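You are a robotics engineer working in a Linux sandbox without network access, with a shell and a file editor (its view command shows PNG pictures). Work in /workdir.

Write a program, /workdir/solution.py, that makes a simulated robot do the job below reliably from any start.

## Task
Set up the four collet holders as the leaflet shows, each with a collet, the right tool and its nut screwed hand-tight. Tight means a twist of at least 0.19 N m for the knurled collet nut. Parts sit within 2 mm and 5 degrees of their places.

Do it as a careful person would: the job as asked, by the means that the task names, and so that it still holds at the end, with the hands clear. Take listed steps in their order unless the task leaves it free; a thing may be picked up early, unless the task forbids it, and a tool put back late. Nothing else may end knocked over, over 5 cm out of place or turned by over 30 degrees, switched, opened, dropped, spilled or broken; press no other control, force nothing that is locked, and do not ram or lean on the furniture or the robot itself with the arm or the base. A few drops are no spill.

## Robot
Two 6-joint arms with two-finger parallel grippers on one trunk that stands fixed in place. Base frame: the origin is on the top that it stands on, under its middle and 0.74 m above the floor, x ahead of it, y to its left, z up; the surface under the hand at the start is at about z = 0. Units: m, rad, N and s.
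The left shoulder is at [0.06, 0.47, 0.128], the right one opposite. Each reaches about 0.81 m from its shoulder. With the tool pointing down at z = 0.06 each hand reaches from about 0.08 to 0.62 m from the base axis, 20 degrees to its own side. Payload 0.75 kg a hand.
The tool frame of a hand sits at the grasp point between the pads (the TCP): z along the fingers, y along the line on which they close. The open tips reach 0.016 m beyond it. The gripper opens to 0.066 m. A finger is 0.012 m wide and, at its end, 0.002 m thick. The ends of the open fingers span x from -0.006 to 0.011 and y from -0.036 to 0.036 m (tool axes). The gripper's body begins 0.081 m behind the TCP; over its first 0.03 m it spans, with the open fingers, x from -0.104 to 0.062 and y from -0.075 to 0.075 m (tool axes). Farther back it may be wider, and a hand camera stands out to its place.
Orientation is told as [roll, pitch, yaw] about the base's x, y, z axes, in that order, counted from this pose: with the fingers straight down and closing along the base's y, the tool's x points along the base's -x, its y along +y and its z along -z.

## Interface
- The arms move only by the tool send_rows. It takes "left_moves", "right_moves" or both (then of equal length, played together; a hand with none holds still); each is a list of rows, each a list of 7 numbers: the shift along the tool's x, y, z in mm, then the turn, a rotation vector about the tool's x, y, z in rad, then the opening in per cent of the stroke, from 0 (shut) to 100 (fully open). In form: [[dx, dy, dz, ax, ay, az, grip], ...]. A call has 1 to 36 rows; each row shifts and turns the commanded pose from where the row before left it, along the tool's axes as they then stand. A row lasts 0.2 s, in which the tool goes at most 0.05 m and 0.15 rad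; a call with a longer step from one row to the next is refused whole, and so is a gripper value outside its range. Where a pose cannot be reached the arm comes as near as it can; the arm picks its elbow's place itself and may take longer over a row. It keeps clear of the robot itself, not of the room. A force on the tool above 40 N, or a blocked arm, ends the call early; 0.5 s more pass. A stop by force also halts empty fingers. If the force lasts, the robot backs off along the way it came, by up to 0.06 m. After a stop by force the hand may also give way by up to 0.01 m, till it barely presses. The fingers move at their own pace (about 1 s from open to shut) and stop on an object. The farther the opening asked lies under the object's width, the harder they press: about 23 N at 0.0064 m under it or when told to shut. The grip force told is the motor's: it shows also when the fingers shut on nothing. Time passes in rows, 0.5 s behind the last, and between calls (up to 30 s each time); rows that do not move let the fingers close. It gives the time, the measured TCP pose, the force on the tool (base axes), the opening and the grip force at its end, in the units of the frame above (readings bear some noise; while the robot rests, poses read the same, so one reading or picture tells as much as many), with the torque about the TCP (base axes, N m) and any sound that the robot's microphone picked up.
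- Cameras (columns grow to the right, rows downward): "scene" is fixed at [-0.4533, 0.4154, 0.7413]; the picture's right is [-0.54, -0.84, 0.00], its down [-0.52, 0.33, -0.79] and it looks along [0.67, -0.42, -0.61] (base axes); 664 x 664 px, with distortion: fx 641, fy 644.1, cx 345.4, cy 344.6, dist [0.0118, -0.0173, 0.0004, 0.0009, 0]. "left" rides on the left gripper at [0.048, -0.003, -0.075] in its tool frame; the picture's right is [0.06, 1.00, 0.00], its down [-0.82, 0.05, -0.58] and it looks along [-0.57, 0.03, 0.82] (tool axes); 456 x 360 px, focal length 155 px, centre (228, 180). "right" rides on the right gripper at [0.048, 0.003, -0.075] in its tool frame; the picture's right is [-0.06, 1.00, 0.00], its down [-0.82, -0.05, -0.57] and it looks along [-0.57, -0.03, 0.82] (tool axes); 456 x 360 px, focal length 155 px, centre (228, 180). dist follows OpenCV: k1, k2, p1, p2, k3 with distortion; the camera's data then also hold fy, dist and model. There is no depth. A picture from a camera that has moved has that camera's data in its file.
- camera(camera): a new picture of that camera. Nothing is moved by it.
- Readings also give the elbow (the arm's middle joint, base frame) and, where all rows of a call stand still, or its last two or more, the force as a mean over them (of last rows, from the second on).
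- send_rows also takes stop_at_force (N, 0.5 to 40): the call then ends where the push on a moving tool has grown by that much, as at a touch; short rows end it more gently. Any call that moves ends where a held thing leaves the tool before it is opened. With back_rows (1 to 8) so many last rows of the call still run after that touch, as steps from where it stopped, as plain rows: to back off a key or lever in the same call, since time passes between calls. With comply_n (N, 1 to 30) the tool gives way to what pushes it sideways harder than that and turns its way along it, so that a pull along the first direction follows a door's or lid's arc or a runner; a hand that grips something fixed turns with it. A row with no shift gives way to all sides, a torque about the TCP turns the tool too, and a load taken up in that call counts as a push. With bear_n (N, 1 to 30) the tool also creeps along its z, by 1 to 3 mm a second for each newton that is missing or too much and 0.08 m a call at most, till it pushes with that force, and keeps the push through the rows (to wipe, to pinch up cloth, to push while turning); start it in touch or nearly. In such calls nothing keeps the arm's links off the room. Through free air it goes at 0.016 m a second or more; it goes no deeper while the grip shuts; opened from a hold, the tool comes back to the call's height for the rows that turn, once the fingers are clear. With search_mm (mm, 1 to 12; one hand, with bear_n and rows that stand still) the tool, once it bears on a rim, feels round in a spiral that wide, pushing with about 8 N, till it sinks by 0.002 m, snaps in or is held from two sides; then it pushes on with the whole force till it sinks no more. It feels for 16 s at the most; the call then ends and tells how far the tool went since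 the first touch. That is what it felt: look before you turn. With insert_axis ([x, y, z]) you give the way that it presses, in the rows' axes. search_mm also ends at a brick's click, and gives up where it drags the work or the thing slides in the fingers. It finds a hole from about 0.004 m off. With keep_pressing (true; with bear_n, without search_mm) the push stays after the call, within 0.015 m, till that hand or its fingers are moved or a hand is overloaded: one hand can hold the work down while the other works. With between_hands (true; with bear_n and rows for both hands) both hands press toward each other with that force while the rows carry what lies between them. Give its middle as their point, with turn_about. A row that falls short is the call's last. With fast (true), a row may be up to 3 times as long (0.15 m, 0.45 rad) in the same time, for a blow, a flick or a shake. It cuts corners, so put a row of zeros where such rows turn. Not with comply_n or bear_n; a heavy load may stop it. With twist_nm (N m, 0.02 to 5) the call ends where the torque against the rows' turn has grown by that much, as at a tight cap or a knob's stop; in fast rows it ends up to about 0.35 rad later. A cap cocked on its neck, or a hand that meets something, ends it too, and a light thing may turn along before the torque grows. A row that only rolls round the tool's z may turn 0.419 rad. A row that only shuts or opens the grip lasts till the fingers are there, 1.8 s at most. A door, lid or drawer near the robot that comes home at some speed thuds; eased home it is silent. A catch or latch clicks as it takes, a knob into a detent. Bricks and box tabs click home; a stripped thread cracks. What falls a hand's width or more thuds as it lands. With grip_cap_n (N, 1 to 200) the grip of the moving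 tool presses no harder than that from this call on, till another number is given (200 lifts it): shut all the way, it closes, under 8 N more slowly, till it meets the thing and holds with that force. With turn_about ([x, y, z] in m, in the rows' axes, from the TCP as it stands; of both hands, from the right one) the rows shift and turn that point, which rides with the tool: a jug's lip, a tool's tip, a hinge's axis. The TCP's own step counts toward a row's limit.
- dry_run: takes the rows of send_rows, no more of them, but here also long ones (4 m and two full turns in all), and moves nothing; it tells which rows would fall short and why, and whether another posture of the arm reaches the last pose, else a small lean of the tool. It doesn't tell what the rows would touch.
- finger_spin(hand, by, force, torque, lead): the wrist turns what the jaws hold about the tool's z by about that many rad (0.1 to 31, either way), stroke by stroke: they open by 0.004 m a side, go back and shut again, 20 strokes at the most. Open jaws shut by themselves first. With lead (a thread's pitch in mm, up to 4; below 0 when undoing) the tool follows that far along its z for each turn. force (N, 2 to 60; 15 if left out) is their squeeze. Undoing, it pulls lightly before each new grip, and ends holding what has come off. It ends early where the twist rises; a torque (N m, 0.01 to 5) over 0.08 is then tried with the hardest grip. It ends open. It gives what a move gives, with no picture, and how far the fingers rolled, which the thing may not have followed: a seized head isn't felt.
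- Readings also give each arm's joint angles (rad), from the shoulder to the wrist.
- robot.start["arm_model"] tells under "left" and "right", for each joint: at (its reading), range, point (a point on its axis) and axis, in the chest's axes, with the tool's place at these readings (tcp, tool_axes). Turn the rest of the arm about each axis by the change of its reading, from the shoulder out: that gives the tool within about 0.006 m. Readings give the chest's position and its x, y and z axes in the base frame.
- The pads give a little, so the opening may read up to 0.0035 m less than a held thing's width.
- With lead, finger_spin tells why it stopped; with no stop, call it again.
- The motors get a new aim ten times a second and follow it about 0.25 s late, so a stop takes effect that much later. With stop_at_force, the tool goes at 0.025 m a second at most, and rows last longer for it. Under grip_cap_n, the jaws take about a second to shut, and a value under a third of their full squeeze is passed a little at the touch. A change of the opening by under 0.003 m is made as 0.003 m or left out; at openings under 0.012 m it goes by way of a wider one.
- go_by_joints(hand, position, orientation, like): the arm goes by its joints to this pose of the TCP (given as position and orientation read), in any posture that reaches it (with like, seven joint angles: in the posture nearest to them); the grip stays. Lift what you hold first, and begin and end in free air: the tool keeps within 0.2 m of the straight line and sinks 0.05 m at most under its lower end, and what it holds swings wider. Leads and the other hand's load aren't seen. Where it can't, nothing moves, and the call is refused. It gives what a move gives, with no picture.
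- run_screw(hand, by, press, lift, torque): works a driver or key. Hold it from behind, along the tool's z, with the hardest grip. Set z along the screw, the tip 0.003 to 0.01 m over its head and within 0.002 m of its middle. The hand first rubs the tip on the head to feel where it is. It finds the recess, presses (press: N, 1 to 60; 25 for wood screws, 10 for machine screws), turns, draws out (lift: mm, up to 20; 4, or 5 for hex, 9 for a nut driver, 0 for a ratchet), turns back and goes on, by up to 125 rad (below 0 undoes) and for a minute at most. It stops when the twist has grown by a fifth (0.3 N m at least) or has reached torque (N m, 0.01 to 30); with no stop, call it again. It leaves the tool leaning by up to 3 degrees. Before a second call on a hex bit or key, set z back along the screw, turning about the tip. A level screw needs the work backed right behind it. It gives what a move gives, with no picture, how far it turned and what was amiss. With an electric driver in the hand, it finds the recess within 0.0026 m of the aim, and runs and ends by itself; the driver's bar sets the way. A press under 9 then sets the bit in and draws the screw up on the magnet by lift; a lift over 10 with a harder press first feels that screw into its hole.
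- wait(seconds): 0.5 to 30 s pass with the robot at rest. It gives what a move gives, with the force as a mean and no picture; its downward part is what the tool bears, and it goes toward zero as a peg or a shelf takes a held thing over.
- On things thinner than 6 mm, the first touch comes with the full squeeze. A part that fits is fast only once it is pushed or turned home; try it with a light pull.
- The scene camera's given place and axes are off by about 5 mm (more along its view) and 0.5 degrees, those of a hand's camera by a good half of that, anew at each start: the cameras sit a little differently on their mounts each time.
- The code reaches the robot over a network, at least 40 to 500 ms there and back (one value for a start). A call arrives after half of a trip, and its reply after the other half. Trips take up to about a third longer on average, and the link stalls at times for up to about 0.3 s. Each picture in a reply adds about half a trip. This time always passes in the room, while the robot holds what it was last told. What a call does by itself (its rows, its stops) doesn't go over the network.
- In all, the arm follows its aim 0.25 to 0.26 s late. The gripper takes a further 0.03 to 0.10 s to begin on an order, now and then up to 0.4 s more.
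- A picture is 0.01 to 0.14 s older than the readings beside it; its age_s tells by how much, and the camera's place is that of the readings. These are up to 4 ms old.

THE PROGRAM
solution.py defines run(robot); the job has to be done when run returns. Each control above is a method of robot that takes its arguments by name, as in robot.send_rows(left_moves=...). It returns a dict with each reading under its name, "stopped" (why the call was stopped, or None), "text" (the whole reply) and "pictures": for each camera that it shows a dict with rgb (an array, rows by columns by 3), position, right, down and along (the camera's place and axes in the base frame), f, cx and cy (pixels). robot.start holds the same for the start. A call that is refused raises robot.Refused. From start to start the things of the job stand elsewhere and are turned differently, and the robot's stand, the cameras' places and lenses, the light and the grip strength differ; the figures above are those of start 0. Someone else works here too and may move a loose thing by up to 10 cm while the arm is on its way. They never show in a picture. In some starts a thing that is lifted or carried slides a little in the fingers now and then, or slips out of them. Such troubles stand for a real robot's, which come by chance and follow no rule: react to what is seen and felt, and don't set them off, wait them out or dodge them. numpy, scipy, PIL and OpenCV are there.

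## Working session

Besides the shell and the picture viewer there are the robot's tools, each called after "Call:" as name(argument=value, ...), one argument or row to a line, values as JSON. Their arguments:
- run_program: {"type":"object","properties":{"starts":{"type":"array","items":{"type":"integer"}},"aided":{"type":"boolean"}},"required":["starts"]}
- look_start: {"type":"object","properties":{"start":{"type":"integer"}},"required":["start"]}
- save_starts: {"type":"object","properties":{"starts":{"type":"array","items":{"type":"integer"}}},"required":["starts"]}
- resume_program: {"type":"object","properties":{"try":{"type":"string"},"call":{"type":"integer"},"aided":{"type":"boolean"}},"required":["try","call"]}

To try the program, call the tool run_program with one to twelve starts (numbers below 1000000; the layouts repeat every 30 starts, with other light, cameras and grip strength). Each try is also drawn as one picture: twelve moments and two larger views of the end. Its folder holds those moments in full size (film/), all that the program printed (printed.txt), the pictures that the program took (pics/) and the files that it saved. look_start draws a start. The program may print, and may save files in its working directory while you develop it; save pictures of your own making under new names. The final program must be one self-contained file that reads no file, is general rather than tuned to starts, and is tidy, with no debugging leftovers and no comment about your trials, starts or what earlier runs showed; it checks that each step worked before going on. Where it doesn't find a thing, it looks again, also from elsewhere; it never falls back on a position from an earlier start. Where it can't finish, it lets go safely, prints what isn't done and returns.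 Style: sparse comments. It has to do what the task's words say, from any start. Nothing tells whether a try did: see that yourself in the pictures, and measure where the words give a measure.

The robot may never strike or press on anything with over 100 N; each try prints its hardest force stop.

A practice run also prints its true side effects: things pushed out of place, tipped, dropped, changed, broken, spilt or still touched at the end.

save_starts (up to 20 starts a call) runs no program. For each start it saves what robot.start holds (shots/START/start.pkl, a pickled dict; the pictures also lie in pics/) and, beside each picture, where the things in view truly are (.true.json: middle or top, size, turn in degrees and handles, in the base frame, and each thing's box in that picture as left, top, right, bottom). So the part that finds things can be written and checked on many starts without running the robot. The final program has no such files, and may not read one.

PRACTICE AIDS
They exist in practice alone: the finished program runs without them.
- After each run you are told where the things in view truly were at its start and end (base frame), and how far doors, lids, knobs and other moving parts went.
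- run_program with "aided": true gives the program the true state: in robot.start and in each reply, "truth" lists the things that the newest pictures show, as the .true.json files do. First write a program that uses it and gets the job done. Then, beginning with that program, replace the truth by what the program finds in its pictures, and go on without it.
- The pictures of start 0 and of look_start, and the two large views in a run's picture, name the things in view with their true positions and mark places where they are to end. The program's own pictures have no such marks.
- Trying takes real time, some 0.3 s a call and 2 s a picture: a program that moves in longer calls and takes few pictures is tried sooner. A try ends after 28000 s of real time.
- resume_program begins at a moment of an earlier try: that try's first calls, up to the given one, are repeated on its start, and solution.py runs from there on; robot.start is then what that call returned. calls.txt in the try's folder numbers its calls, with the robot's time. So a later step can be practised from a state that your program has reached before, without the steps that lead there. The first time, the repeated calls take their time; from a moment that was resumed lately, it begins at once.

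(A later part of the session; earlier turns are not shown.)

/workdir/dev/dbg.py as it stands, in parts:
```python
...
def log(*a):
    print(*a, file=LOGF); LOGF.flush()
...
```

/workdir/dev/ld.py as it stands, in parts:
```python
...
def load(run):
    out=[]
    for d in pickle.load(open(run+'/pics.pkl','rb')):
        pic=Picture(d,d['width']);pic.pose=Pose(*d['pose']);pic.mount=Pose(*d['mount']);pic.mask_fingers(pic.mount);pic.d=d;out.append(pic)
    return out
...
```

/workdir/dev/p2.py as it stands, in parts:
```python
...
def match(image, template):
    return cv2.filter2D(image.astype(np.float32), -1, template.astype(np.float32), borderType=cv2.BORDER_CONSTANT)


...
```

```bash
cd /workdir && grep -v "^  fit\|lower" runs/017_start5/log.txt | awk '/PLAN gold/,0' | cut -c1-190 | head -90
```

```text
PLAN gold twist drill 1 right lean 10 margin 12 at [ 242.16 -318.88    6.19] yaw 5
  #268 send_rows r 20  t 315.2 p [ 241.5 -327.2  150.7] F [0.9, -0.2, 3.4] w 0.0317 0.2  tw -0.05 
TRUTH located twist drill centre-mine [-5.17 -1.5   3.62] tilt 0 z [0.007, 0.092] at [0.24, -0.322, 0.05]
  #270 send_rows r 3  t 316.8 p [ 243.1 -324.9  108.2] F [1.0, 2.1, 3.1] w 0.0317 0.1  tw 0.04 
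  #271 send_rows r 4  t 318.2 p [ 242.5 -323.    71.3] F [0.9, -0.8, 3.3] w 0.0317 0.0  tw 0.02 
TRUTH located twist drill centre-mine [-5.08 -0.21  3.86] tilt 0 z [0.007, 0.092] at [0.24, -0.322, 0.05]
  #273 send_rows r 1  t 319.4 p [ 242.  -323.7   69.2] F [4.5, 3.6, 1.1] w 0.0317 0.0  tw -0.08 
  #274 send_rows r 1  t 320.2 p [ 241.3 -326.2   70.7] F [0.1, 0.2, -5.5] w 0.0317 0.1  tw -0.02 
  #275 send_rows r 1  t 321.0 p [ 243.2 -324.3   70.7] F [0.8, -0.2, 4.5] w 0.0317 0.0  tw 0.02 
  #276 send_rows r 1  t 321.8 p [ 241.7 -325.5   69.2] F [1.9, 0.4, 0.9] w 0.0317 0.0  tw 0.0 
  #277 send_rows r 1  t 323.0 p [ 241.5 -325.5   68.9] F [-0.7, -0.3, 5.2] w 0.0106 32.7  tw -0.02 
held [-1.2  -0.   -1.77] y -0.3048160273118314
TRUTH gripped twist drill centre-mine [-5.73  0.4   2.72] tilt 1 z [0.007, 0.092] at [0.24, -0.321, 0.05]
  #279 send_rows r 5  t 325.0 p [ 241.2 -327.4  113.3] F [0.8, 2.0, -6.7] w 0.0106 32.8  tw 0.02 
HOLD gold twist drill foot moved [-1.78  0.11  2.19] score 0.53
TRUTH hold twist drill centre-mine [ -6.07  -0.14 -20.05] tilt 1 z [0.029, 0.114] at [0.239, -0.323, 0.072]
  #283 send_rows r 17  t 329.5 p [297.8  29.2 168.8] F [-5.3, -18.4, -3.3] w 0.0109 32.9  tw 0.07 
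HOLD gold twist drill foot moved [ 1.74 -0.41 -0.54] score 0.19
TRUTH hold twist drill centre-mine [ -3.39  -2.24 -22.64] tilt 8 z [0.081, 0.168] at [0.291, 0.029, 0.124]
  #285 send_rows r 1  t 331.1 p [298.4  31.9 164.9] F [8.9, 10.7, 9.5] w 0.0119 32.6  tw 0.04 
  #286 send_rows r 1  t 332.0 p [295.9  32.4 164.3] F [9.2, 10.6, 10.3] w 0.0125 32.8  tw 0.0 
  #287 send_rows r 1  t 332.8 p [288.2  35.7 163.6] F [-3.1, -19.9, 4.5] w 0.0135 33.1  tw 0.08 
  #288 send_rows r 1  t 333.6 p [287.1  37.4 162.5] F [3.5, 0.8, 15.4] w 0.0139 32.2  tw -0.07 
  #289 send_rows r 1  t 334.4 p [284.3  36.8 162.4] F [-2.6, -15.2, 7.9] w 0.0139 33.2  tw 0.07 
  #290 send_rows r 1  t 335.3 p [284.5  37.9 161.9] F [-4.9, -18.0, 7.9] w 0.0142 32.5  tw -0.05 
  #292 send_rows r 1  t 336.9 p [285.1  38.4 161.9] F [-4.2, -15.5, 8.3] w 0.0142 32.6  tw 0.0 
  #293 send_rows r 1  t 337.7 p [285.5  37.5 162. ] F [4.7, 9.9, 14.8] w 0.0142 32.8  tw -0.03 
  #294 send_rows r 1  t 338.5 p [286.8  36.6 162.1] F [4.0, 8.4, 14.6] w 0.0139 32.7  tw -0.08 
  #295 send_rows r 1  t 339.3 p [293.3  34.9 162.5] F [2.0, 5.6, 15.9] w 0.0132 32.5  tw -0.11 
  #296 send_rows r 1  t 340.1 p [293.7  34.5 162.5] F [-2.3, -12.4, 15.1] w 0.0129 33.3  tw 0.04 
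  #297 send_rows r 1  t 341.0 p [290.8  35.2 162. ] F [0.2, -7.2, 17.3] w 0.0132 32.9  tw 0.05 
TRUTH over twist drill centre-mine [  2.96  -8.   -18.63] tilt 14 z [0.077, 0.163] at [0.288, 0.032, 0.12]
  #298 send_rows r 1  t 341.8 p [289.4  36.1 161.2] F [5.3, 7.1, 27.9] w 0.0139 33.0  tw 0.0 
  #299 send_rows r 1  t 342.6 p [286.7  37.1 160.2] F [1.4, 0.8, 24.6] w 0.0142 32.3  tw 0.04 
  #300 send_rows r 1  t 343.4 p [294.3  29.1 132.7] F [1.4, -4.8, 6.2] w 0.0135 32.7  tw 0.06 
  #301 send_rows r 3  t 344.6 p [297.3  26.5 129.6] F [5.1, 6.1, 13.2] w 0.0125 32.9  tw -0.01 
  #302 send_rows r 3  t 345.9 p [297.9  26.5 129.7] F [5.3, 2.5, 16.0] w 0.0125 33.3  tw -0.01 
ERR gold twist drill right lean 10 [ 4.98 13.34] tilt [-2.43 -1.03]
TRUTH down twist drill centre-mine [  8.93 -17.   -16.9 ] tilt 14 z [0.046, 0.132] at [0.294, 0.023, 0.089]
  #304 send_rows r 1  t 349.2 p [307.2  22.9 129.7] F [0.4, 2.7, 0.3] w 0.032 0.0  tw -0.02 
  #305 send_rows r 1  t 350.1 p [281.3  36.2 132.6] F [-6.6, -15.5, -3.7] w 0.032 0.0  tw 0.04 
TRUTH SEATED twist drill centre-mine [ 123.94 -136.    -83.5 ] tilt 90 z [-0.002, 0.014] at [0.409, -0.096, 0.006]
PLAN brown countersink 2 right lean 0 margin 12 at [ 297.08 -309.36    4.78] yaw -4
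  #310 send_rows r 18  t 355.8 p [ 296.9 -316.1  137.7] F [-0.2, -0.5, 3.0] w 0.032 0.1  tw 0.02 
TRUTH located countersink centre-mine [-5.12 -0.29  1.26] tilt 0 z [0.007, 0.08] at [0.293, -0.315, 0.044]
  #312 send_rows r 2  t 357.2 p [ 296.4 -316.1  101.2] F [1.6, 0.2, 2.9] w 0.032 0.1  tw -0.04 
  #313 send_rows r 4  t 358.6 p [ 296.2 -317.4   68.1] F [0.3, 0.8, 3.6] w 0.032 0.1  tw 0.01 
TRUTH located countersink centre-mine [-5.74 -0.61  0.98] tilt 0 z [0.007, 0.08] at [0.293, -0.315, 0.044]
  #315 send_rows r 1  t 360.2 p [ 295.5 -318.6   67.2] F [1.0, 0.2, 5.4] w 0.0125 32.7  tw 0.04 
held [-0.71  0.   -1.68] y 0.20426878404090767
TRUTH gripped countersink centre-mine [-5.08  0.42  0.72] tilt 0 z [0.007, 0.08] at [0.293, -0.315, 0.043]
  #317 send_rows r 5  t 362.2 p [ 294.8 -319.8  113.1] F [0.2, 1.3, -5.7] w 0.0125 33.4  tw 0.04 
HOLD brown countersink foot moved [0.08 0.03 2.46] score 0.51
TRUTH hold countersink centre-mine [-5.84 -0.04  1.08] tilt 0 z [0.053, 0.126] at [0.292, -0.316, 0.09]
  #321 send_rows r 17  t 366.8 p [286.9 -41.6 168.6] F [-6.1, -11.7, -3.5] w 0.0125 32.6  tw -0.01 
HOLD brown countersink foot moved [-0.99  0.15  1.75] score 0.71
TRUTH hold countersink centre-mine [-1.2   0.64 -0.76] tilt 1 z [0.108, 0.181] at [0.281, -0.037, 0.144]
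  #323 send_rows r 1  t 368.5 p [294.1 -45.4 154.7] F [7.2, 13.3, 2.4] w 0.0125 32.9  tw -0.05 
  #324 send_rows r 1  t 369.3 p [291.6 -45.2 157.1] F [2.0, 2.5, -5.2] w 0.0125 33.3  tw -0.01 
  #326 send_rows r 1  t 370.6 p [291.1 -44.6 157.5] F [6.2, 9.9, 0.3] w 0.0125 32.9  tw 0.0 
  #327 send_rows r 1  t 371.4 p [290.7 -44.4 156.1] F [8.4, 13.8, 2.2] w 0.0125 33.2  tw 0.04 
TRUTH over countersink centre-mine [-0.92  1.    0.18] tilt 1 z [0.095, 0.169] at [0.285, -0.039, 0.132]
  #328 send_rows r 1  t 372.2 p [289.6 -44.7 153.4] F [6.1, 10.7, 2.1] w 0.0125 33.7  tw -0.03 
  #329 send_rows r 1  t 373.0 p [289.7 -44.2 152.7] F [1.7, 5.1, 0.7] w 0.0125 33.1  tw -0.03 
  #330 send_rows r 1  t 373.9 p [290.3 -44.4 151.7] F [0.4, 0.7, 1.6] w 0.0125 33.3  tw 0.0 
  #331 send_rows r 1  t 374.7 p [290.2 -44.9 148. ] F [1.1, 1.5, 3.3] w 0.0125 33.5  tw 0.01 
  #332 send_rows r 1  t 375.5 p [289.9 -45.1 145.4] F [0.8, 1.1, 3.8] w 0.0125 33.5  tw -0.02 
  #333 send_rows r 1  t 376.3 p [290.3 -44.7 142.9] F [0.0, 0.2, 3.2] w 0.0125 32.6  tw -0.03 
  #334 send_rows r 3  t 377.5 p [290.3 -44.7 134.6] F [-0.6, 2.0, 3.5] w 0.0125 32.6  tw 0.02 
  #335 send_rows r 3  t 378.8 p [290.4 -44.7 126.2] F [0.6, 0.6, 2.7] w 0.0125 33.1  tw -0.02 
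  #336 send_rows r 3  t 380.0 p [289.8 -45.6 118.3] F [0.4, 0.8, 2.8] w 0.0125 33.3  tw 0.02 
  #337 send_rows r 3  t 381.2 p [290.4 -45.1 110.4] F [1.9, 1.4, 3.0] w 0.0125 33.0  tw -0.01 
ERR brown countersink right lean 0 [-0.12  0.08] tilt [0.17 0.05]
TRUTH down countersink centre-mine [-0.94 -0.   -0.33] tilt 1 z [0.049, 0.123] at [0.285, -0.04, 0.086]
  #339 send_rows r 1  t 382.8 p [290.5 -45.3 109.9] F [0.7, 0.9, 3.1] w 0.0317 0.1  tw -0.02 
  #340 send_rows r 2  t 383.8 p [290.4 -45.7 124.6] F [1.2, 0.8, -5.1] w 0.0317 0.1  tw -0.02 
TRUTH SEATED countersink centre-mine [-0.94 -0.    0.5 ] tilt 0 z [0.047, 0.12] at [0.285, -0.04, 0.084]
PLAN black reamer 3 right lean 0 margin 12 at [ 235.11 -264.37    5.78] yaw -5
  #345 send_rows r 17  t 388.8 p [ 236.9 -273.5  147. ] F [1.0, 0.6, 4.0] w 0.0317 0.1  tw -0.04 
TRUTH located reamer centre-mine [-4.06  0.9   1.82] tilt 0 z [0.007, 0.088] at [0.233, -0.268, 0.048]
  #347 send_rows r 2  t 390.1 p [ 236.8 -271.4  109.1] F [0.8, 1.1, 3.7] w 0.0317 0.0  tw 0.01 
  #348 send_rows r 4  t 391.6 p [ 235.2 -271.6   71.3] F [-0.5, 1.2, 3.9] w 0.0317 0.1  tw 0.03 
TRUTH located reamer centre-mine [-4.94  1.71  2.55] tilt 0 z [0.007, 0.088] at [0.233, -0.268, 0.048]
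  #350 send_rows r 1  t 392.7 p [ 236.3 -273.2   70.4] F [-3.7, -4.6, -1.4] w 0.0317 0.1  tw -0.01 
  #351 send_rows r 1  t 393.5 p [ 237.1 -274.    70.7] F [-3.4, -3.0, -4.1] w 0.0317 0.1  tw -0.05 
  #352 send_rows r 1  t 394.3 p [ 237.  -272.6   71.4] F [-1.2, -0.1, -2.8] w 0.0317 0.1  tw 0.02 
  #353 send_rows r 1  t 395.6 p [ 237.5 -271.4   73.1] F [-2.8, -3.4, -0.6] w 0.0099 32.8  tw 0.03 
held [ 0.92 -0.    1.23] y -0.06729742800035211
TRUTH gripped reamer centre-mine [-4.26  1.56  2.59] tilt 0 z [0.007, 0.088] at [0.233, -0.268, 0.048]
  #355 send_rows r 5  t 397.5 p [ 237.8 -272.1  118. ] F [0.3, 0.1, -6.1] w 0.0099 33.1  tw 0.0 
```

```bash
cd /workdir && grep -h "^ERR" runs/017_*/log.txt | sort -k2,2 -k3,3 | cut -c1-110 | awk '{printf "%s | ", $0; if (NR%2==0) print ""}'; echo; grep -c BLOCKED runs/017_*/log.txt | tr '\n' ' '
```

```text
ERR black reamer right lean 0 [-0.13  0.07] tilt [0.34 0.37] | ERR black reamer right lean 0 [-0.96 -0.11] tilt [-0.25 -0.06] | 
ERR black reamer right lean 0 [-1.03  0.21] tilt [ 0.22 -0.05] | ERR black reamer right lean 0 [-1.39  0.27] tilt [0.02 0.3 ] | 
ERR black reamer right lean 0 [0.22 0.73] tilt [-0.08  0.54] | ERR black reamer right lean 0 [0.37 0.47] tilt [0.13 0.43] | 
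ERR black reamer right lean 0 [0.63 0.25] tilt [-0.07  0.28] | ERR black reamer right lean 1 [ 0.7  -0.47] tilt [0.18 0.36] | 
ERR brown countersink right lean 0 [ 0.02 -0.61] tilt [ 0.11 -0.26] | ERR brown countersink right lean 0 [ 0.38 -0.9 ] tilt [0.25 0.38] | 
ERR brown countersink right lean 0 [ 0.83 -0.02] tilt [0.44 0.11] | ERR brown countersink right lean 0 [ 1.   -0.15] tilt [-0.11 -0.15] | 
ERR brown countersink right lean 0 [-0.12  0.08] tilt [0.17 0.05] | ERR brown countersink right lean 0 [-0.47 -1.39] tilt [ 0.44 -0.12] | 
ERR brown countersink right lean 0 [-0.78 -1.21] tilt [0.15 0.03] | ERR brown countersink right lean 0 [0.29 0.38] tilt [-0.04 -0.07] | 
ERR collet left lean 0 [ 0.25 -0.16] tilt [-1.42  0.76] | ERR collet left lean 0 [-0.04 -0.52] tilt [-0.16  0.28] | 
ERR collet left lean 0 [-0.05  0.85] tilt [-0.82  0.76] | ERR collet left lean 0 [-0.25 -0.06] tilt [-0.72  0.85] | 
ERR collet left lean 0 [-0.26  0.17] tilt [-0.25  0.48] | ERR collet left lean 0 [-0.32  0.38] tilt [-0.62  0.52] | 
ERR collet left lean 0 [-0.46 -0.33] tilt [0.11 0.49] | ERR collet left lean 0 [-0.47 -0.12] tilt [-0.62  0.51] | 
ERR collet left lean 0 [-0.51 -0.16] tilt [-0.2  0.2] | ERR collet left lean 0 [-0.66  0.39] tilt [-0.44  0.52] | 
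ERR collet left lean 0 [-0.67  0.19] tilt [-0.7   0.25] | ERR collet left lean 0 [-0.68 -0.04] tilt [-0.36  0.02] | 
ERR collet left lean 0 [-0.77  0.  ] tilt [-0.28  0.35] | ERR collet left lean 0 [-0.79  0.91] tilt [-0.24  0.2 ] | 
ERR collet left lean 0 [-0.81 -0.27] tilt [-0.1   0.22] | ERR collet left lean 0 [-0.87 -0.12] tilt [-0.5   0.22] | 
ERR collet left lean 0 [-0.89 -0.8 ] tilt [-0.12  0.13] | ERR collet left lean 0 [-1.08  0.36] tilt [-0.28 -0.03] | 
ERR collet left lean 0 [-1.1   0.45] tilt [-0.76  0.82] | ERR collet left lean 0 [-1.23  0.17] tilt [-0.73  0.36] | 
ERR collet left lean 0 [-1.27  0.09] tilt [-0.12  0.17] | ERR collet left lean 0 [-1.38 -0.12] tilt [-0.25  0.25] | 
ERR collet left lean 0 [-1.49  0.63] tilt [-1.42  0.76] | ERR collet left lean 0 [-1.67  0.14] tilt [-0.02 -0.33] | 
ERR collet left lean 0 [-1.74  0.28] tilt [-0.18 -0.05] | ERR collet left lean 0 [-1.78  0.07] tilt [-0.13 -0.11] | 
ERR collet left lean 0 [-2.3   0.39] tilt [-0.17  0.28] | ERR collet left lean 0 [0.25 1.04] tilt [-0.85  1.05] | 
ERR collet left lean 10 [ 0.27 -0.54] tilt [-0.25  0.59] | ERR collet left lean 10 [-0.18  0.54] tilt [-0.1  0.8] | 
ERR collet left lean 10 [-0.19 -0.22] tilt [0.24 0.08] | ERR collet left lean 10 [-1.07  0.79] tilt [-0.69  0.57] | 
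ERR collet left lean 2 [-1.25  0.77] tilt [-0.63  1.  ] | ERR collet left lean 2 [-1.72  0.45] tilt [-0.48  0.41] | 
ERR collet left lean 2 [-2.32 -0.23] tilt [ 0.97 -0.13] | ERR collet left lean 20 [ 1.6 -0.9] tilt [0.71 0.27] | 
ERR collet left lean 20 [-0.47  0.2 ] tilt [ 0.25 -0.22] | ERR collet left lean 20 [-0.75  1.25] tilt [-0.21  0.72] | 
ERR collet left lean 20 [-1.46  0.47] tilt [-0.13  0.46] | ERR collet left lean 20 [0.03 0.78] tilt [-0.36 -0.03] | 
ERR collet left lean 20 [0.7  0.73] tilt [-0.09  0.79] | ERR collet left lean 20 [1.36 1.36] tilt [-0.05  0.59] | 
ERR collet left lean 30 [ 1.   -0.39] tilt [-0.01  0.5 ] | ERR collet left lean 30 [1.4  0.46] tilt [0.02 0.33] | 
ERR collet right lean 0 [ 0.52 -0.47] tilt [0.19 0.13] | ERR collet right lean 20 [ 0.25 -1.27] tilt [0.85 0.78] | 
ERR collet right lean 38 [3.1  0.84] tilt [0.91 0.44] | ERR collet right lean 45 [ 1.35 -0.13] tilt [0.07 1.29] | 
ERR gold twist drill right lean 0 [-0.1  -0.51] tilt [0.56 0.49] | ERR gold twist drill right lean 0 [-0.34  0.2 ] tilt [ 0.09 -0.06] | 
ERR gold twist drill right lean 0 [-0.6 -1. ] tilt [-0.06 -0.01] | ERR gold twist drill right lean 0 [-0.73  0.35] tilt [ 0.07 -0.06] | 
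ERR gold twist drill right lean 0 [-3.15 -0.21] tilt [ 0.07 -0.3 ] | ERR gold twist drill right lean 10 [ 4.98 13.34] tilt [-2.43 -1.03] | 
ERR gold twist drill right lean 20 [ 0.81 -0.27] tilt [-0.19  0.33] | ERR gold twist drill right lean 20 [0.33 0.62] tilt [-0.38  0.06] | 
ERR nut left lean 0 [-0.13 -0.19] tilt [-0.05  0.03] | ERR nut left lean 0 [-0.17 -0.13] tilt [-0.17  0.2 ] | 
ERR nut left lean 0 [-0.24 -0.26] tilt [-0.09  0.13] | ERR nut left lean 0 [-0.26  0.19] tilt [-0.22  0.27] | 
ERR nut left lean 0 [-0.5   0.23] tilt [ 0.12 -0.06] | ERR nut left lean 0 [-0.76 -0.09] tilt [0.22 0.1 ] | 
ERR nut left lean 0 [-0.81  0.56] tilt [-0.3   0.13] | ERR nut left lean 0 [-0.92  0.21] tilt [0.04 0.16] | 
ERR nut left lean 0 [-1.05  0.25] tilt [-0.2   0.24] | ERR nut left lean 10 [-0.03 -0.04] tilt [ 0.1  -0.05] | 
ERR nut left lean 10 [-0.46 -0.01] tilt [-0.51  0.24] | ERR nut left lean 10 [0.06 0.22] tilt [-0.23  0.42] | 
ERR nut right lean 0 [ 0.02 -0.1 ] tilt [-0.04 -0.03] | ERR nut right lean 0 [-0.06 -0.13] tilt [-0.06 -0.13] | 
ERR nut right lean 0 [-0.16  0.09] tilt [ 0.01 -0.03] | ERR nut right lean 0 [-0.2  -0.03] tilt [0.41 0.5 ] | 
ERR nut right lean 0 [-0.25 -0.1 ] tilt [0.01 0.25] | ERR nut right lean 0 [-0.58  0.3 ] tilt [0.13 0.29] | 
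ERR nut right lean 10 [ 0.12 -0.28] tilt [0.11 0.  ] | ERR silver spot drill left lean 38 [0.46 0.24] tilt [-0.59  0.41] | 
ERR silver spot drill right lean 20 [ 2.23 -1.63] tilt [0.91 0.78] | ERR silver spot drill right lean 20 [-0.18  0.31] tilt [ 0.11 -0.06] | 
ERR silver spot drill right lean 20 [-0.52  0.1 ] tilt [-0.08  0.19] | ERR silver spot drill right lean 20 [-0.8  -0.72] tilt [-0.29 -0.35] | 
ERR silver spot drill right lean 30 [ 3.69 -0.66] tilt [0.06 0.  ] | ERR silver spot drill right lean 30 [0.47 0.24] tilt [-0.18  0.23] | 
ERR silver spot drill right lean 30 [1.69 0.33] tilt [0.26 0.35] | ERR silver spot drill right lean 30 [3.48 0.27] tilt [-0.01  0.6 ] | 
ERR silver spot drill right lean 45 [ 2.05 -0.18] tilt [0.12 0.76] | 
runs/017_start1/log.txt:2 runs/017_start11/log.txt:0 runs/017_start16/log.txt:9 runs/017_start2/log.txt:0 runs/017_start29/log.txt:0 runs/017_start3/log.txt:0 runs/017_start4/log.txt:0 runs/017_start5/log.txt:0 runs/017_start6/log.txt:0 runs/017_start7/log.txt:1 runs/017_start8/log.txt:2 runs/017_start9/log.txt:0 
```

```bash
cd /workdir && python3 - <<'E'
import re,glob,numpy as np
np.set_printoptions(suppress=True,precision=1,linewidth=200)
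for f in sorted(glob.glob('runs/017_*/log.txt')):
    base=None
    n=0
    for l in open(f):
        m=re.match(r'  #(\d+)',l)
        if m:n=int(m[1])
        if l.startswith('HOLD'): hold=l.strip()
        m=re.match(r'TRUTH (\w+) (.*) centre-mine \[(.*?)\] tilt (\d+)',l)
        if not m: continue
        v=np.array(m[3].split(),float)
        if m[1]=='gripped': base=v; k=0
        elif m[1]=='hold':
            k+=1
            if abs(v[2]-base[2])>3 or int(m[4])>2 or (k==1 and np.linalg.norm(v-base)>3): print(f[9:-8],n,k,m[2],'grip',base,'now',v,'tilt',m[4],'|',hold[hold.index('foot'):])
E
grep -h "TROUBLE" -B4 runs/017_start{2,3,11}/log.txt | cut -c1-170 | head -60
```

```text
start16 157 1 collet grip [-1.9 -3.1 -0.3] now [-0.7 -4.4 -4.8] tilt 1 | foot moved [ 1.19  0.07 -4.59] score 0.76
start16 161 2 collet grip [-1.9 -3.1 -0.3] now [ 2.2 -1.  -2.7] tilt 3 | foot moved [-0.76 -0.11  3.54] score 0.69
start16 322 1 twist drill grip [0.5 0.6 1.5] now [-2.2 -0.7  5.4] tilt 1 | foot moved [-0.23 -0.18  4.52] score 0.85
start16 326 2 twist drill grip [0.5 0.6 1.5] now [-3.1 -0.8  5.1] tilt 2 | foot moved [ 1.06 -0.02  0.05] score 0.87
start29 122 1 collet grip [ 0.4 -1.3 -1.2] now [-0.2 -1.2 -4.2] tilt 0 | foot moved [ 0.59  0.1  -3.5 ] score 0.69
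start29 126 2 collet grip [ 0.4 -1.3 -1.2] now [-4.   0.5 -6. ] tilt 2 | foot moved [-0.18 -0.31  1.86] score 0.78
start29 202 2 collet grip [ 0.6  1.6 -2.8] now [ 0.3 -0.3 -3. ] tilt 3 | foot moved [-0.07 -0.06  0.26] score 0.77
start3 170 1 collet grip [-8.8 -0.8  3.2] now [-7.3 -2.1  3.3] tilt 5 | foot moved [ 0.42 -0.13  1.39] score 0.71
start3 174 2 collet grip [-8.8 -0.8  3.2] now [-6.6  1.9  3.6] tilt 7 | foot moved [ 0.48 -0.14  1.23] score 0.70
start3 297 1 collet grip [ 1.6 -1.7 -2. ] now [ 2.5 -2.1 -6.1] tilt 1 | foot moved [ 1.09 -0.04 -4.53] score 0.58
start3 301 2 collet grip [ 1.6 -1.7 -2. ] now [ 3.  -0.8 -6.1] tilt 3 | foot moved [-0.25 -0.1   2.38] score 0.72
start3 338 1 spot drill grip [-3.4  0.3  0.4] now [ -3.1  -0.3 -16.3] tilt 1 | foot moved [-0.72 -0.2   1.64] score 0.54
start3 342 2 spot drill grip [-3.4  0.3  0.4] now [  1.9  -0.3 -14.7] tilt 1 | foot moved [ 0.67 -0.21  1.25] score 0.51
start4 245 2 spot drill grip [ 0.8 -0.1  2.2] now [-1.4  1.1  1.1] tilt 3 | foot moved [-0.15  0.22  0.59] score 0.46
start5 279 1 twist drill grip [-5.7  0.4  2.7] now [ -6.1  -0.1 -20.1] tilt 1 | foot moved [-1.78  0.11  2.19] score 0.53
start5 283 2 twist drill grip [-5.7  0.4  2.7] now [ -3.4  -2.2 -22.6] tilt 8 | foot moved [ 1.74 -0.41 -0.54] score 0.19
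start5 355 1 reamer grip [-4.3  1.6  2.6] now [-4.9  0.6  5.7] tilt 0 | foot moved [-0.1   0.02  3.27] score 0.64
start6 321 2 countersink grip [-2.2  1.4  3. ] now [-1.2  1.4  0.9] tilt 3 | foot moved [-1.66  0.02  0.26] score 0.49
start9 140 2 collet grip [ 2.  -2.3  1.4] now [-1.3 -1.1 -1.8] tilt 2 | foot moved [-0.09  0.15  0.65] score 0.93
TRUTH noted reamer centre-mine [1.97 0.52 1.44] tilt 0 z [0.007, 0.088] at [0.236, -0.207, 0.048]
PLAN collet 3 right lean 0 margin 12 at [ 275.   -154.18    0.38] yaw -130
  #62 send_rows r 30  t 112.7 p [ 274.4 -150.8   99.6] F [0.7, 0.3, 3.4] w 0.0451 0.0  tw -0.01 
  fit frame pic 63 score 0.32 seen 40 x [11.72 -1.89  0.03] sd [0.69 0.96 2.68]
TROUBLE collet 3 the collet is not where it was
--
SEATFIT collet [-0.08 -0.19 -0.86] 0.79
TRUTH SEATED collet centre-mine [-0.31  0.   -0.  ] tilt 0 z [0.055, 0.089] at [0.285, 0.17, 0.072]
  #384 send_rows l 25  t 377.5 p [300.1 464.1 287.1] F [6.8, -1.0, 3.8] w 0.0446 0.1  tw 0.07 
PLAN silver spot drill 0 right lean 38 margin 12 at [ 282.32 -189.48    5.84] yaw 144
TROUBLE silver spot drill 0 there is no clear way
--
TRUTH noted countersink centre-mine [0.95 0.92 1.57] tilt 0 z [0.007, 0.08] at [0.306, -0.239, 0.044]
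TRUTH noted reamer centre-mine [0.26 0.86 1.57] tilt 0 z [0.007, 0.088] at [0.236, -0.207, 0.048]
  #423 send_rows r 23  t 442.5 p [ 305.1 -461.7  283.4] F [6.8, 0.7, 3.1] w 0.0659 0.2  tw -0.04 
PLAN silver spot drill 0 right lean 38 margin 12 at [ 282.06 -189.19    5.93] yaw 144
TROUBLE silver spot drill 0 there is no clear way
--
TRUTH noted countersink centre-mine [1.44 0.32 1.87] tilt 0 z [0.007, 0.08] at [0.306, -0.239, 0.044]
TRUTH noted reamer centre-mine [0.78 0.31 1.87] tilt 0 z [0.007, 0.088] at [0.236, -0.207, 0.048]
  #472 send_rows r 23  t 510.2 p [ 303.7 -462.6  283. ] F [6.1, 1.0, 3.4] w 0.0659 0.1  tw 0.0 
PLAN silver spot drill 0 right lean 38 margin 12 at [ 281.54 -188.61    5.63] yaw 144
TROUBLE silver spot drill 0 there is no clear way
--
  #91 send_rows l 1  t 144.8 p [236.3 194.9  33.2] F [-2.5, 4.3, 1.3] w 0.0453 0.9  tw 0.27 
  #92 send_rows l 1  t 146.1 p [236.4 191.5  35. ] F [-1.1, 2.1, 0.9] w 0.0451 0.7  tw 0.08 
  #93 send_rows l 1  t 147.1 p [236.1 192.8  34.2] F [4.4, -0.7, 0.8] w 0.0455 1.1  tw 0.03 
  #94 send_rows l 1  t 153.0 p [236.6 193.1  34.6] F [4.8, -1.0, 1.4] w 0.0341 24.3  tw -0.15 
TROUBLE collet 3 the collet was missed
--
TRUTH noted reamer centre-mine [ 3.96 -0.5   0.22] tilt 0 z [0.007, 0.088] at [0.341, -0.3, 0.048]
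PLAN collet 3 right lean 10 margin 12 at [226.01  83.31  -0.06] yaw 2
  #63 send_rows r 20  t 109.3 p [217.1  92.8  77.1] F [5.0, 17.3, 0.9] w 0.0449 0.0  tw 0.0 
  fit frame pic 64 score 0.00 seen 36 x [ 0.32 -0.    0.01] sd [7.09 8.   3.  ]
TROUBLE collet 3 the collet is not where it was
```

```bash
cd /workdir && cat dev/cl.py dev/sheet.py dev/ld.py; python3 - <<'E'
import pickle
for s in (3,5):
    P=pickle.load(open(f'runs/017_start{s}/pics.pkl','rb'))
    print(s,[(p['n'],p['held'][0][:4]) for p in P if p['held']])
E
```

```text
import sys;sys.path.insert(0,'/workdir/dev')
import pickle,cv2,numpy as np
from plot import grid
# cl.py run:n,n run:n,n ... env B=cx,cy,rx,ry,f,cols
import os
cx,cy,rx,ry,f,cols=eval(os.environ.get('B','228,160,35,70,4,6'))
ims=[]
for a in sys.argv[1:]:
    run,ns=a.split(':');D={d['n']:d for d in pickle.load(open(f'/workdir/runs/{run}/pics.pkl','rb'))}
    for n in ns.split(','):
        im=D[int(n)]['rgb'][...,::-1];im=(255*(im/255)**.7).astype(np.uint8)
        im=cv2.resize(im[max(0,cy-ry):cy+ry,cx-rx:cx+rx],None,fx=f,fy=f,interpolation=cv2.INTER_CUBIC).copy();cv2.putText(im,run[9:]+':'+n,(2,14),0,.5,(0,255,0));ims.append(im)
grid(ims,cols,'/workdir/v/a.png')
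import sys;sys.path.insert(0,'/workdir/dev')
import cv2,numpy as np
from plot import grid
# sheet.py run n1,n2,.. [x0,y0,x1,y1 in 1x px] [scale] [cols]
run=sys.argv[1];box=eval(sys.argv[3]) if len(sys.argv)>3 else (128,40,328,220);f=float(sys.argv[4]) if len(sys.argv)>4 else 1;cols=int(sys.argv[5]) if len(sys.argv)>5 else 4
ims=[]
for n in sys.argv[2].split(','):
    im=cv2.imread(f'/workdir/runs/{run}/f{int(n):03d}.jpg')[box[1]*2:box[3]*2,box[0]*2:box[2]*2];im=cv2.resize(im,None,fx=f,fy=f,interpolation=cv2.INTER_CUBIC).copy();cv2.putText(im,n,(2,14),0,.5,(0,255,0));ims.append(im)
grid(ims,cols,'/workdir/v/a.png')
import sys,pickle,glob,time; sys.path.insert(0,'/workdir/dev')
from p3 import *
from t1 import show
from plot import grid
def load(run):
    out=[]
    for d in pickle.load(open(run+'/pics.pkl','rb')):
        pic=Picture(d,d['width']);pic.pose=Pose(*d['pose']);pic.mount=Pose(*d['mount']);pic.mask_fingers(pic.mount);pic.d=d;out.append(pic)
    return out
def crop(pic,c,r=45,f=4,gamma=.8):
    im=np.clip(pic.d['rgb'][...,::-1],0,255);im=(255*(im/255)**gamma).astype(np.uint8)
    return cv2.warpAffine(im,np.float32([[f,0,(r-c[0])*f],[0,f,(r-c[1])*f]]),(2*r*f,2*r*f),flags=cv2.INTER_CUBIC)
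3 [(171, 'coll'), (175, 'coll'), (177, 'coll'), (192, 'coll'), (217, 'coll'), (221, 'coll'), (227, 'coll'), (244, 'coll'), (263, 'coll'), (267, 'coll'), (272, 'coll'), (281, 'coll'), (298, 'coll'), (302, 'coll'), (304, 'coll'), (314, 'coll'), (339, 'silv'), (343, 'silv'), (346, 'silv'), (357, 'silv'), (373, 'gold'), (377, 'gold'), (380, 'gold'), (397, 'gold'), (418, 'brow'), (422, 'brow'), (425, 'brow'), (435, 'brow'), (452, 'blac'), (456, 'blac'), (458, 'blac'), (474, 'blac'), (498, 'nut'), (502, 'nut'), (505, 'nut'), (513, 'nut'), (571, 'nut'), (575, 'nut'), (579, 'nut'), (595, 'nut')]
5 [(77, 'coll'), (81, 'coll'), (84, 'coll'), (98, 'coll'), (117, 'coll'), (121, 'coll'), (124, 'coll'), (137, 'coll'), (155, 'coll'), (159, 'coll'), (162, 'coll'), (174, 'coll'), (193, 'coll'), (197, 'coll'), (201, 'coll'), (213, 'coll'), (240, 'silv'), (244, 'silv'), (247, 'silv'), (257, 'silv'), (280, 'gold'), (284, 'gold'), (291, 'gold'), (303, 'gold'), (318, 'brow'), (322, 'brow'), (325, 'brow'), (338, 'brow'), (356, 'blac'), (360, 'blac'), (363, 'blac'), (376, 'blac'), (395, 'nut'), (399, 'nut')]
```

```bash
cd /workdir && B=228,150,45,75,3,6 python3 dev/cl.py 017_start3:337,339,343 017_start5:278,280,284 017_start3:371,373,377 017_start5:316,318,322
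```

```text
(no output)
```

View /workdir/v/a.png

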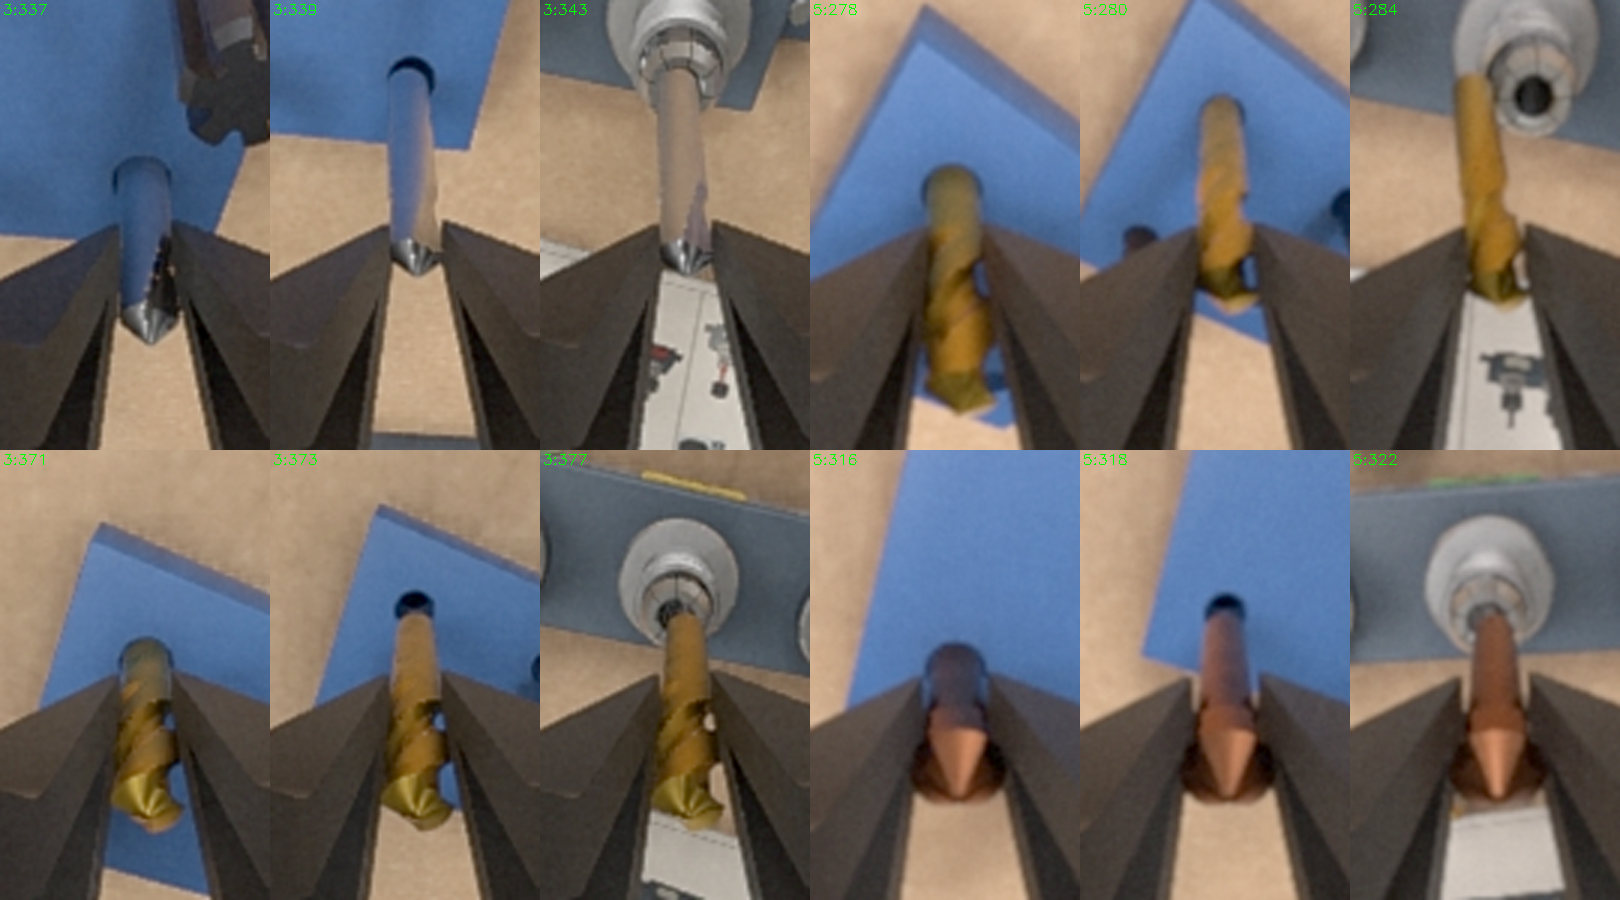

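```bash
cd /workdir && for s in 16 8 1 7; do echo == $s; grep "PLAN\|BLOCKED\|TRUTH over\|^held\|HOLD\|TROUBLE\|ERR" runs/017_start$s/log.txt | awk '/PLAN/{buf="";b=0} {buf=buf"\n"$0} /BLOCKED|TROUBLE/{b=1} /ERR|TROUBLE/{if(b)print buf; buf=""}' | sed 's/centre-mine//; s/ at \[.*//' | cut -c1-120; done
```

```text
== 16

PLAN silver spot drill 0 right lean 45 margin 12
held [-1.57  0.   -0.38] y 0.059438766289171496
HOLD silver spot drill foot moved [ 0.5  -0.   -2.95] score 0.64
HOLD silver spot drill foot moved [ 0.84 -0.14 -0.31] score 0.58
TRUTH over spot drill  [-2.91 -2.    2.76] tilt 1 z [0.095, 0.167]
BLOCKED at 0.08645060012459035
TRUTH over spot drill  [-4.91 -2.    1.22] tilt 1 z [0.097, 0.169]
BLOCKED at 0.08659385709378854
TRUTH over spot drill  [-3.91  1.    1.72] tilt 1 z [0.096, 0.168]
ERR silver spot drill right lean 45 [ 2.05 -0.18] tilt [0.12 0.76]

PLAN gold twist drill 1 right lean 30 margin 12
held [ 1.68 -0.    1.78] y -1.0951684711428407
HOLD gold twist drill foot moved [-0.23 -0.18  4.52] score 0.85
HOLD gold twist drill foot moved [ 1.06 -0.02  0.05] score 0.87
TRUTH over twist drill  [-4.72 -1.    4.72] tilt 1 z [0.1, 0.185]
BLOCKED at 0.08343998143408711
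TRUTH over twist drill  [-6.7  -3.    4.59] tilt 1 z [0.101, 0.186]
BLOCKED at 0.08356069072686063
TRUTH over twist drill  [-2.71  0.    5.57] tilt 3 z [0.099, 0.185]
BLOCKED at 0.0832011927605698
TRUTH over twist drill  [-5.71 -1.    5.36] tilt 4 z [0.103, 0.188]
BLOCKED at 0.08362626238407662
TRUTH over twist drill  [-3.7  -3.    6.85] tilt 4 z [0.101, 0.187]
BLOCKED at 0.08332968593031027
TRUTH over twist drill  [-8.72 -3.    6.02] tilt 5 z [0.1, 0.186]
BLOCKED at 0.08406745556542354
TRUTH over twist drill  [-1.71  0.    5.91] tilt 5 z [0.099, 0.186]
BLOCKED at 0.08387631460612821
TROUBLE gold twist drill 1 the gold twist drill does not go into T2
== 8

PLAN silver spot drill 0 right lean 30 margin 12
held [ 0.09 -0.    0.12] y -0.0755754382274926
HOLD silver spot drill foot moved [ 1.32  0.18 -0.42] score 0.85
HOLD silver spot drill foot moved [1.03 0.15 0.55] score 0.51
TRUTH over spot drill  [-0.64 -2.    0.72] tilt 0 z [0.1, 0.172]
BLOCKED at 0.08733437498736078
TRUTH over spot drill  [-1.69 -4.    0.83] tilt 2 z [0.097, 0.169]
BLOCKED at 0.08755404421533945
TRUTH over spot drill  [-0.73  0.    1.41] tilt 3 z [0.096, 0.169]
ERR silver spot drill right lean 30 [3.48 0.27] tilt [-0.01  0.6 ]

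PLAN gold twist drill 1 right lean -10 margin 12
held [-0.86 -0.    0.1 ] y -0.48092724289671396
HOLD gold twist drill foot moved [-0.18 -0.07  0.68] score 0.72
TROUBLE gold twist drill 1 T2 cannot be reached
== 1

PLAN silver spot drill 0 right lean 30 margin 12
held [ 0.38  0.   -0.07] y 0.12398574719937533
HOLD silver spot drill foot moved [0.54 0.1  2.22] score 0.85
HOLD silver spot drill foot moved [ 1.26 -0.04  0.24] score 0.79
TRUTH over spot drill  [ 0.06 -0.99  1.28] tilt 0 z [0.097, 0.169]
BLOCKED at 0.08237200778511308
TRUTH over spot drill  [-1.91 -1.99 -0.07] tilt 0 z [0.094, 0.166]
BLOCKED at 0.08768854073192323
TRUTH over spot drill  [1.14 0.01 0.45] tilt 3 z [0.096, 0.168]
ERR silver spot drill right lean 30 [ 3.69 -0.66] tilt [0.06 0.  ]
== 7

PLAN gold twist drill 1 right lean 0 margin 12
held [ 0.5  0.  -1. ] y 0.7120918672734
HOLD gold twist drill foot moved [0.19 0.34 2.19] score 0.79
HOLD gold twist drill foot moved [4.04 0.32 3.12] score 0.83
TRUTH over twist drill  [1.57 0.   3.1 ] tilt 3 z [0.098, 0.183]
BLOCKED at 0.08534489350979708
TRUTH over twist drill  [-1.43 -1.    3.66] tilt 3 z [0.099, 0.184]
ERR gold twist drill right lean 0 [-3.15 -0.21] tilt [ 0.07 -0.3 ]
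```

```bash
cd /workdir && awk '/PLAN/{n++} n==1' runs/017_start3/log.txt | cut -c1-170 | head -42
```

```text
PLAN collet 3 left lean 38 margin 5 at [230.79 185.61  -0.01] yaw -31
  #85 send_rows l 28  t 138.8 p [230.5 187.2  94.6] F [1.5, 0.6, 3.3] w 0.0451 0.0  tw -0.13 
  fit frame pic 86 score 0.64 seen 35 x [0.85 1.13 1.43] sd [0.23 1.22 1.44]
TRUTH located collet centre-mine [-0.58 -1.04 -1.42] tilt 0 z [0.0, 0.034] at [0.235, 0.189, 0.017]
  #87 send_rows l 2  t 140.6 p [234.5 193.8  56. ] F [1.9, 0.1, 3.1] w 0.0451 0.1  tw -0.17 
  #88 send_rows l 3  t 142.0 p [236.4 193.6  35.1] F [0.8, -0.7, 3.7] w 0.0451 0.1  tw -0.24 
  fit frame pic 89 score 0.62 seen 34 x [ 0.48 -0.81 -1.6 ] sd [0.22 1.67 0.62]
TRUTH located collet centre-mine [-1.06 -0.23  0.18] tilt 0 z [0.0, 0.034] at [0.235, 0.189, 0.017]
  #90 send_rows l 1  t 143.8 p [236.9 194.1  33.1] F [0.1, 1.2, 2.8] w 0.0453 0.7  tw 0.12 
  #91 send_rows l 1  t 144.8 p [236.3 194.9  33.2] F [-2.5, 4.3, 1.3] w 0.0453 0.9  tw 0.27 
  #92 send_rows l 1  t 146.1 p [236.4 191.5  35. ] F [-1.1, 2.1, 0.9] w 0.0451 0.7  tw 0.08 
  #93 send_rows l 1  t 147.1 p [236.1 192.8  34.2] F [4.4, -0.7, 0.8] w 0.0455 1.1  tw 0.03 
  #94 send_rows l 1  t 153.0 p [236.6 193.1  34.6] F [4.8, -1.0, 1.4] w 0.0341 24.3  tw -0.15 
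TROUBLE collet 3 the collet was missed
  #96 send_rows l 1  t 155.1 p [237.2 192.1  35.2] F [2.2, -0.9, 1.1] w 0.0451 0.1  tw -0.09 
  #97 send_rows l 3  t 156.6 p [233.  192.2  83.7] F [0.4, -1.1, -6.3] w 0.0451 0.0  tw 0.18 
  #99 send_rows l 26  t 163.1 p [301.  115.9 270.1] F [-3.4, 8.4, -5.4] w 0.066 0.0  tw -0.13 
  #102 send_rows l 19  t 168.8 p [242.3  15.8 249. ] F [6.5, -16.5, 6.9] w 0.066 0.1  tw 0.0 
  #105 send_rows l 10  t 172.5 p [239.3 180.8 249.9] F [4.1, -7.4, 2.6] w 0.066 0.0  tw 0.01 
  #108 send_rows l 13  t 176.8 p [266.  348.4 250.1] F [5.6, -2.7, 2.3] w 0.066 0.0  tw 0.03 
  #111 send_rows l 28  t 184.2 p [302.1 473.  274.4] F [-2.5, -0.7, -3.1] w 0.066 0.0  tw -0.01 
  #113 send_rows r 22  t 190.1 p [ 293.9 -118.5  267.1] F [4.0, 9.5, 4.6] w 0.066 0.1  tw -0.07 
  #116 send_rows r 19  t 195.6 p [240.2 -21.3 245.1] F [5.9, 14.6, 6.6] w 0.066 0.0  tw -0.01 
  #119 send_rows r 10  t 199.4 p [ 236.9 -182.7  253.3] F [4.0, 8.2, 3.8] w 0.066 0.0  tw 0.01 
  #122 send_rows r 13  t 203.8 p [ 256.9 -348.6  251.5] F [4.7, 3.0, 3.4] w 0.066 0.0  tw -0.01 
leaflet (array([460.,  65.,   0.]), np.float64(-12.0)) rack [281.56 -53.3    2.93]
block 0.032 [ 318. -360.    0.] 5.0
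block 0.02 [286. 216.   0.] 0.0
  fit frame pic 123 score 0.86 seen 66 x [-5.65 -0.64  0.23] sd [0.4  0.31 0.97]
TRUTH noted knurled collet nut centre-mine [-1.33  0.21 -0.23] tilt 0 z [0.0, 0.024] at [0.178, -0.038, 0.012]
  fit frame pic 123 score 0.89 seen 66 x [-5.17 -0.71  0.34] sd [0.4  0.28 0.97]
TRUTH noted knurled collet nut centre-mine [-0.34 -0.63 -0.34] tilt 0 z [0.0, 0.024] at [0.171, -0.212, 0.012]
  fit frame pic 123 score 0.86 seen 65 x [-6.08  0.47  0.25] sd [0.44 0.25 0.95]
TRUTH noted knurled collet nut centre-mine [-0.05 -0.13 -0.25] tilt 0 z [0.0, 0.024] at [0.143, 0.097, 0.012]
  fit frame pic 123 score 0.85 seen 66 x [-8.34 -5.9   0.64] sd [0.44 0.27 0.95]
TRUTH noted knurled collet nut centre-mine [-0.64  1.47 -0.64] tilt 0 z [0.0, 0.024] at [0.138, -0.11, 0.012]
  fit frame pic 123 score 0.85 seen 40 x [-1.97 -1.29 -0.01] sd [0.35 0.3  0.99]
TRUTH noted collet centre-mine [ 0.63 -1.13  0.01] tilt 0 z [0.01, 0.044] at [0.261, 0.243, 0.027]
  fit frame pic 123 score 0.35 seen 40 x [-7.25 -2.37 -0.07] sd [0.63 0.55 1.  ]
  fit frame pic 123 score 0.70 seen 40 x [-0.79 -0.49 -0.01] sd [0.44 0.47 1.  ]
TRUTH noted collet centre-mine [ 0.44 -0.92  0.01] tilt 0 z [0.0, 0.034] at [0.23, 0.188, 0.017]
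  fit frame pic 123 score 0.70 seen 40 x [0.12 0.47 0.05] sd [0.44 0.35 0.99]
```

```bash
cd /workdir && python3 - <<'E'
import re,glob,json,numpy as np,collections
np.set_printoptions(suppress=True,precision=1,linewidth=200)
t=json.load(open(glob.glob('shots/0/pics/*scene*.true.json')[0]))
t=t if isinstance(t,list) else t.get('things',t)
seen=set()
for x in t:
    if x['name'] not in seen: seen.add(x['name']);print({k:v for k,v in x.items() if k not in('box',)})
D=collections.defaultdict(list)
for f in sorted(glob.glob('runs/017_*/log.txt')):
    k=0
    for l in open(f):
        m=re.match(r'PLAN .* lean (-?\d+)',l)
        if m: lean=int(m[1]);k=0
        m=re.match(r'TRUTH (\w+) (.*) centre-mine \[(.*?)\] tilt (\d+)',l)
        if not m: continue
        v=np.array(m[3].split(),float)
        kind=m[2] if m[2] in('collet','knurled collet nut') else 'tool'
        if m[1] in('located','gripped'):
            k+=1;D[kind,k,abs(lean)>=20].append(v[2])
        if m[1] in ('over','down'): D[kind,{'over':4,'down':5}[m[1]],abs(lean)>=20].append(v[2])
for k in sorted(D): print(k,len(D[k]),'%.1f %.1f'%(np.median(D[k]),1.48*np.median(abs(D[k]-np.median(D[k])))))
E
```

```text
{'name': 'collet', 'centre': [0.176, 0.364, 0.027], 'size': [0.025, 0.025, 0.034], 'yaw': -101.0, 'tilt': 0, 'foot_top_z': [0.01, 0.044]}
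{'name': 'spot drill', 'centre': [0.307, -0.229, 0.043], 'size': [0.012, 0.012, 0.072], 'yaw': -71.0, 'tilt': 0, 'foot_top_z': [0.007, 0.079]}
{'name': 'twist drill', 'centre': [0.274, -0.297, 0.05], 'size': [0.012, 0.012, 0.085], 'yaw': -31.0, 'tilt': 0, 'foot_top_z': [0.007, 0.092]}
{'name': 'countersink', 'centre': [0.325, -0.28, 0.044], 'size': [0.016, 0.016, 0.073], 'yaw': 9.0, 'tilt': 0, 'foot_top_z': [0.007, 0.08]}
{'name': 'reamer', 'centre': [0.256, -0.246, 0.048], 'size': [0.012, 0.012, 0.081], 'yaw': 49.0, 'tilt': 0, 'foot_top_z': [0.007, 0.088]}
{'name': 'knurled collet nut', 'centre': [0.202, 0.113, 0.012], 'size': [0.042, 0.042, 0.024], 'yaw': 52.0, 'tilt': 0, 'foot_top_z': [0.0, 0.024]}
{'name': 'collet block', 'centre': [0.197, 0.333, 0.01], 'size': [0.1, 0.1, 0.02], 'yaw': -101.0, 'tilt': 0, 'foot_top_z': [0.0, 0.02]}
{'name': 'tool block', 'centre': [0.29, -0.263, 0.016], 'size': [0.1, 0.1, 0.032], 'yaw': -71.0, 'tilt': 0, 'foot_top_z': [0.0, 0.032]}
{'name': 'leaflet', 'centre': [0.536, 0.043, 0.133], 'size': [0.42, 0.193, 0.265], 'yaw': -78.0, 'tilt': 0, 'foot_top_z': [0.0, 0.265]}
('collet', 1, False) 36 -0.4 0.6
('collet', 1, True) 13 -1.0 1.7
('collet', 2, False) 36 -0.2 1.3
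('collet', 2, True) 13 0.2 1.7
('collet', 3, False) 36 -0.6 1.5
('collet', 3, True) 12 0.1 1.9
('collet', 4, False) 36 -1.4 1.1
('collet', 4, True) 12 -0.1 1.0
('collet', 5, False) 36 -1.3 1.2
('collet', 5, True) 12 0.3 1.0
('knurled collet nut', 1, False) 20 -0.9 1.2
('knurled collet nut', 2, False) 20 -0.4 1.2
('knurled collet nut', 3, False) 20 0.2 1.2
('knurled collet nut', 4, False) 19 -0.6 0.8
('knurled collet nut', 5, False) 19 -0.1 0.6
('tool', 1, False) 23 1.0 0.7
('tool', 1, True) 13 0.4 1.1
('tool', 2, False) 23 1.4 0.9
('tool', 2, True) 13 0.9 1.6
('tool', 3, False) 23 1.6 0.8
('tool', 3, True) 13 1.0 1.2
('tool', 4, False) 23 1.0 0.8
('tool', 4, True) 25 1.3 1.8
('tool', 5, False) 22 1.3 0.8
('tool', 5, True) 12 0.3 1.3
```

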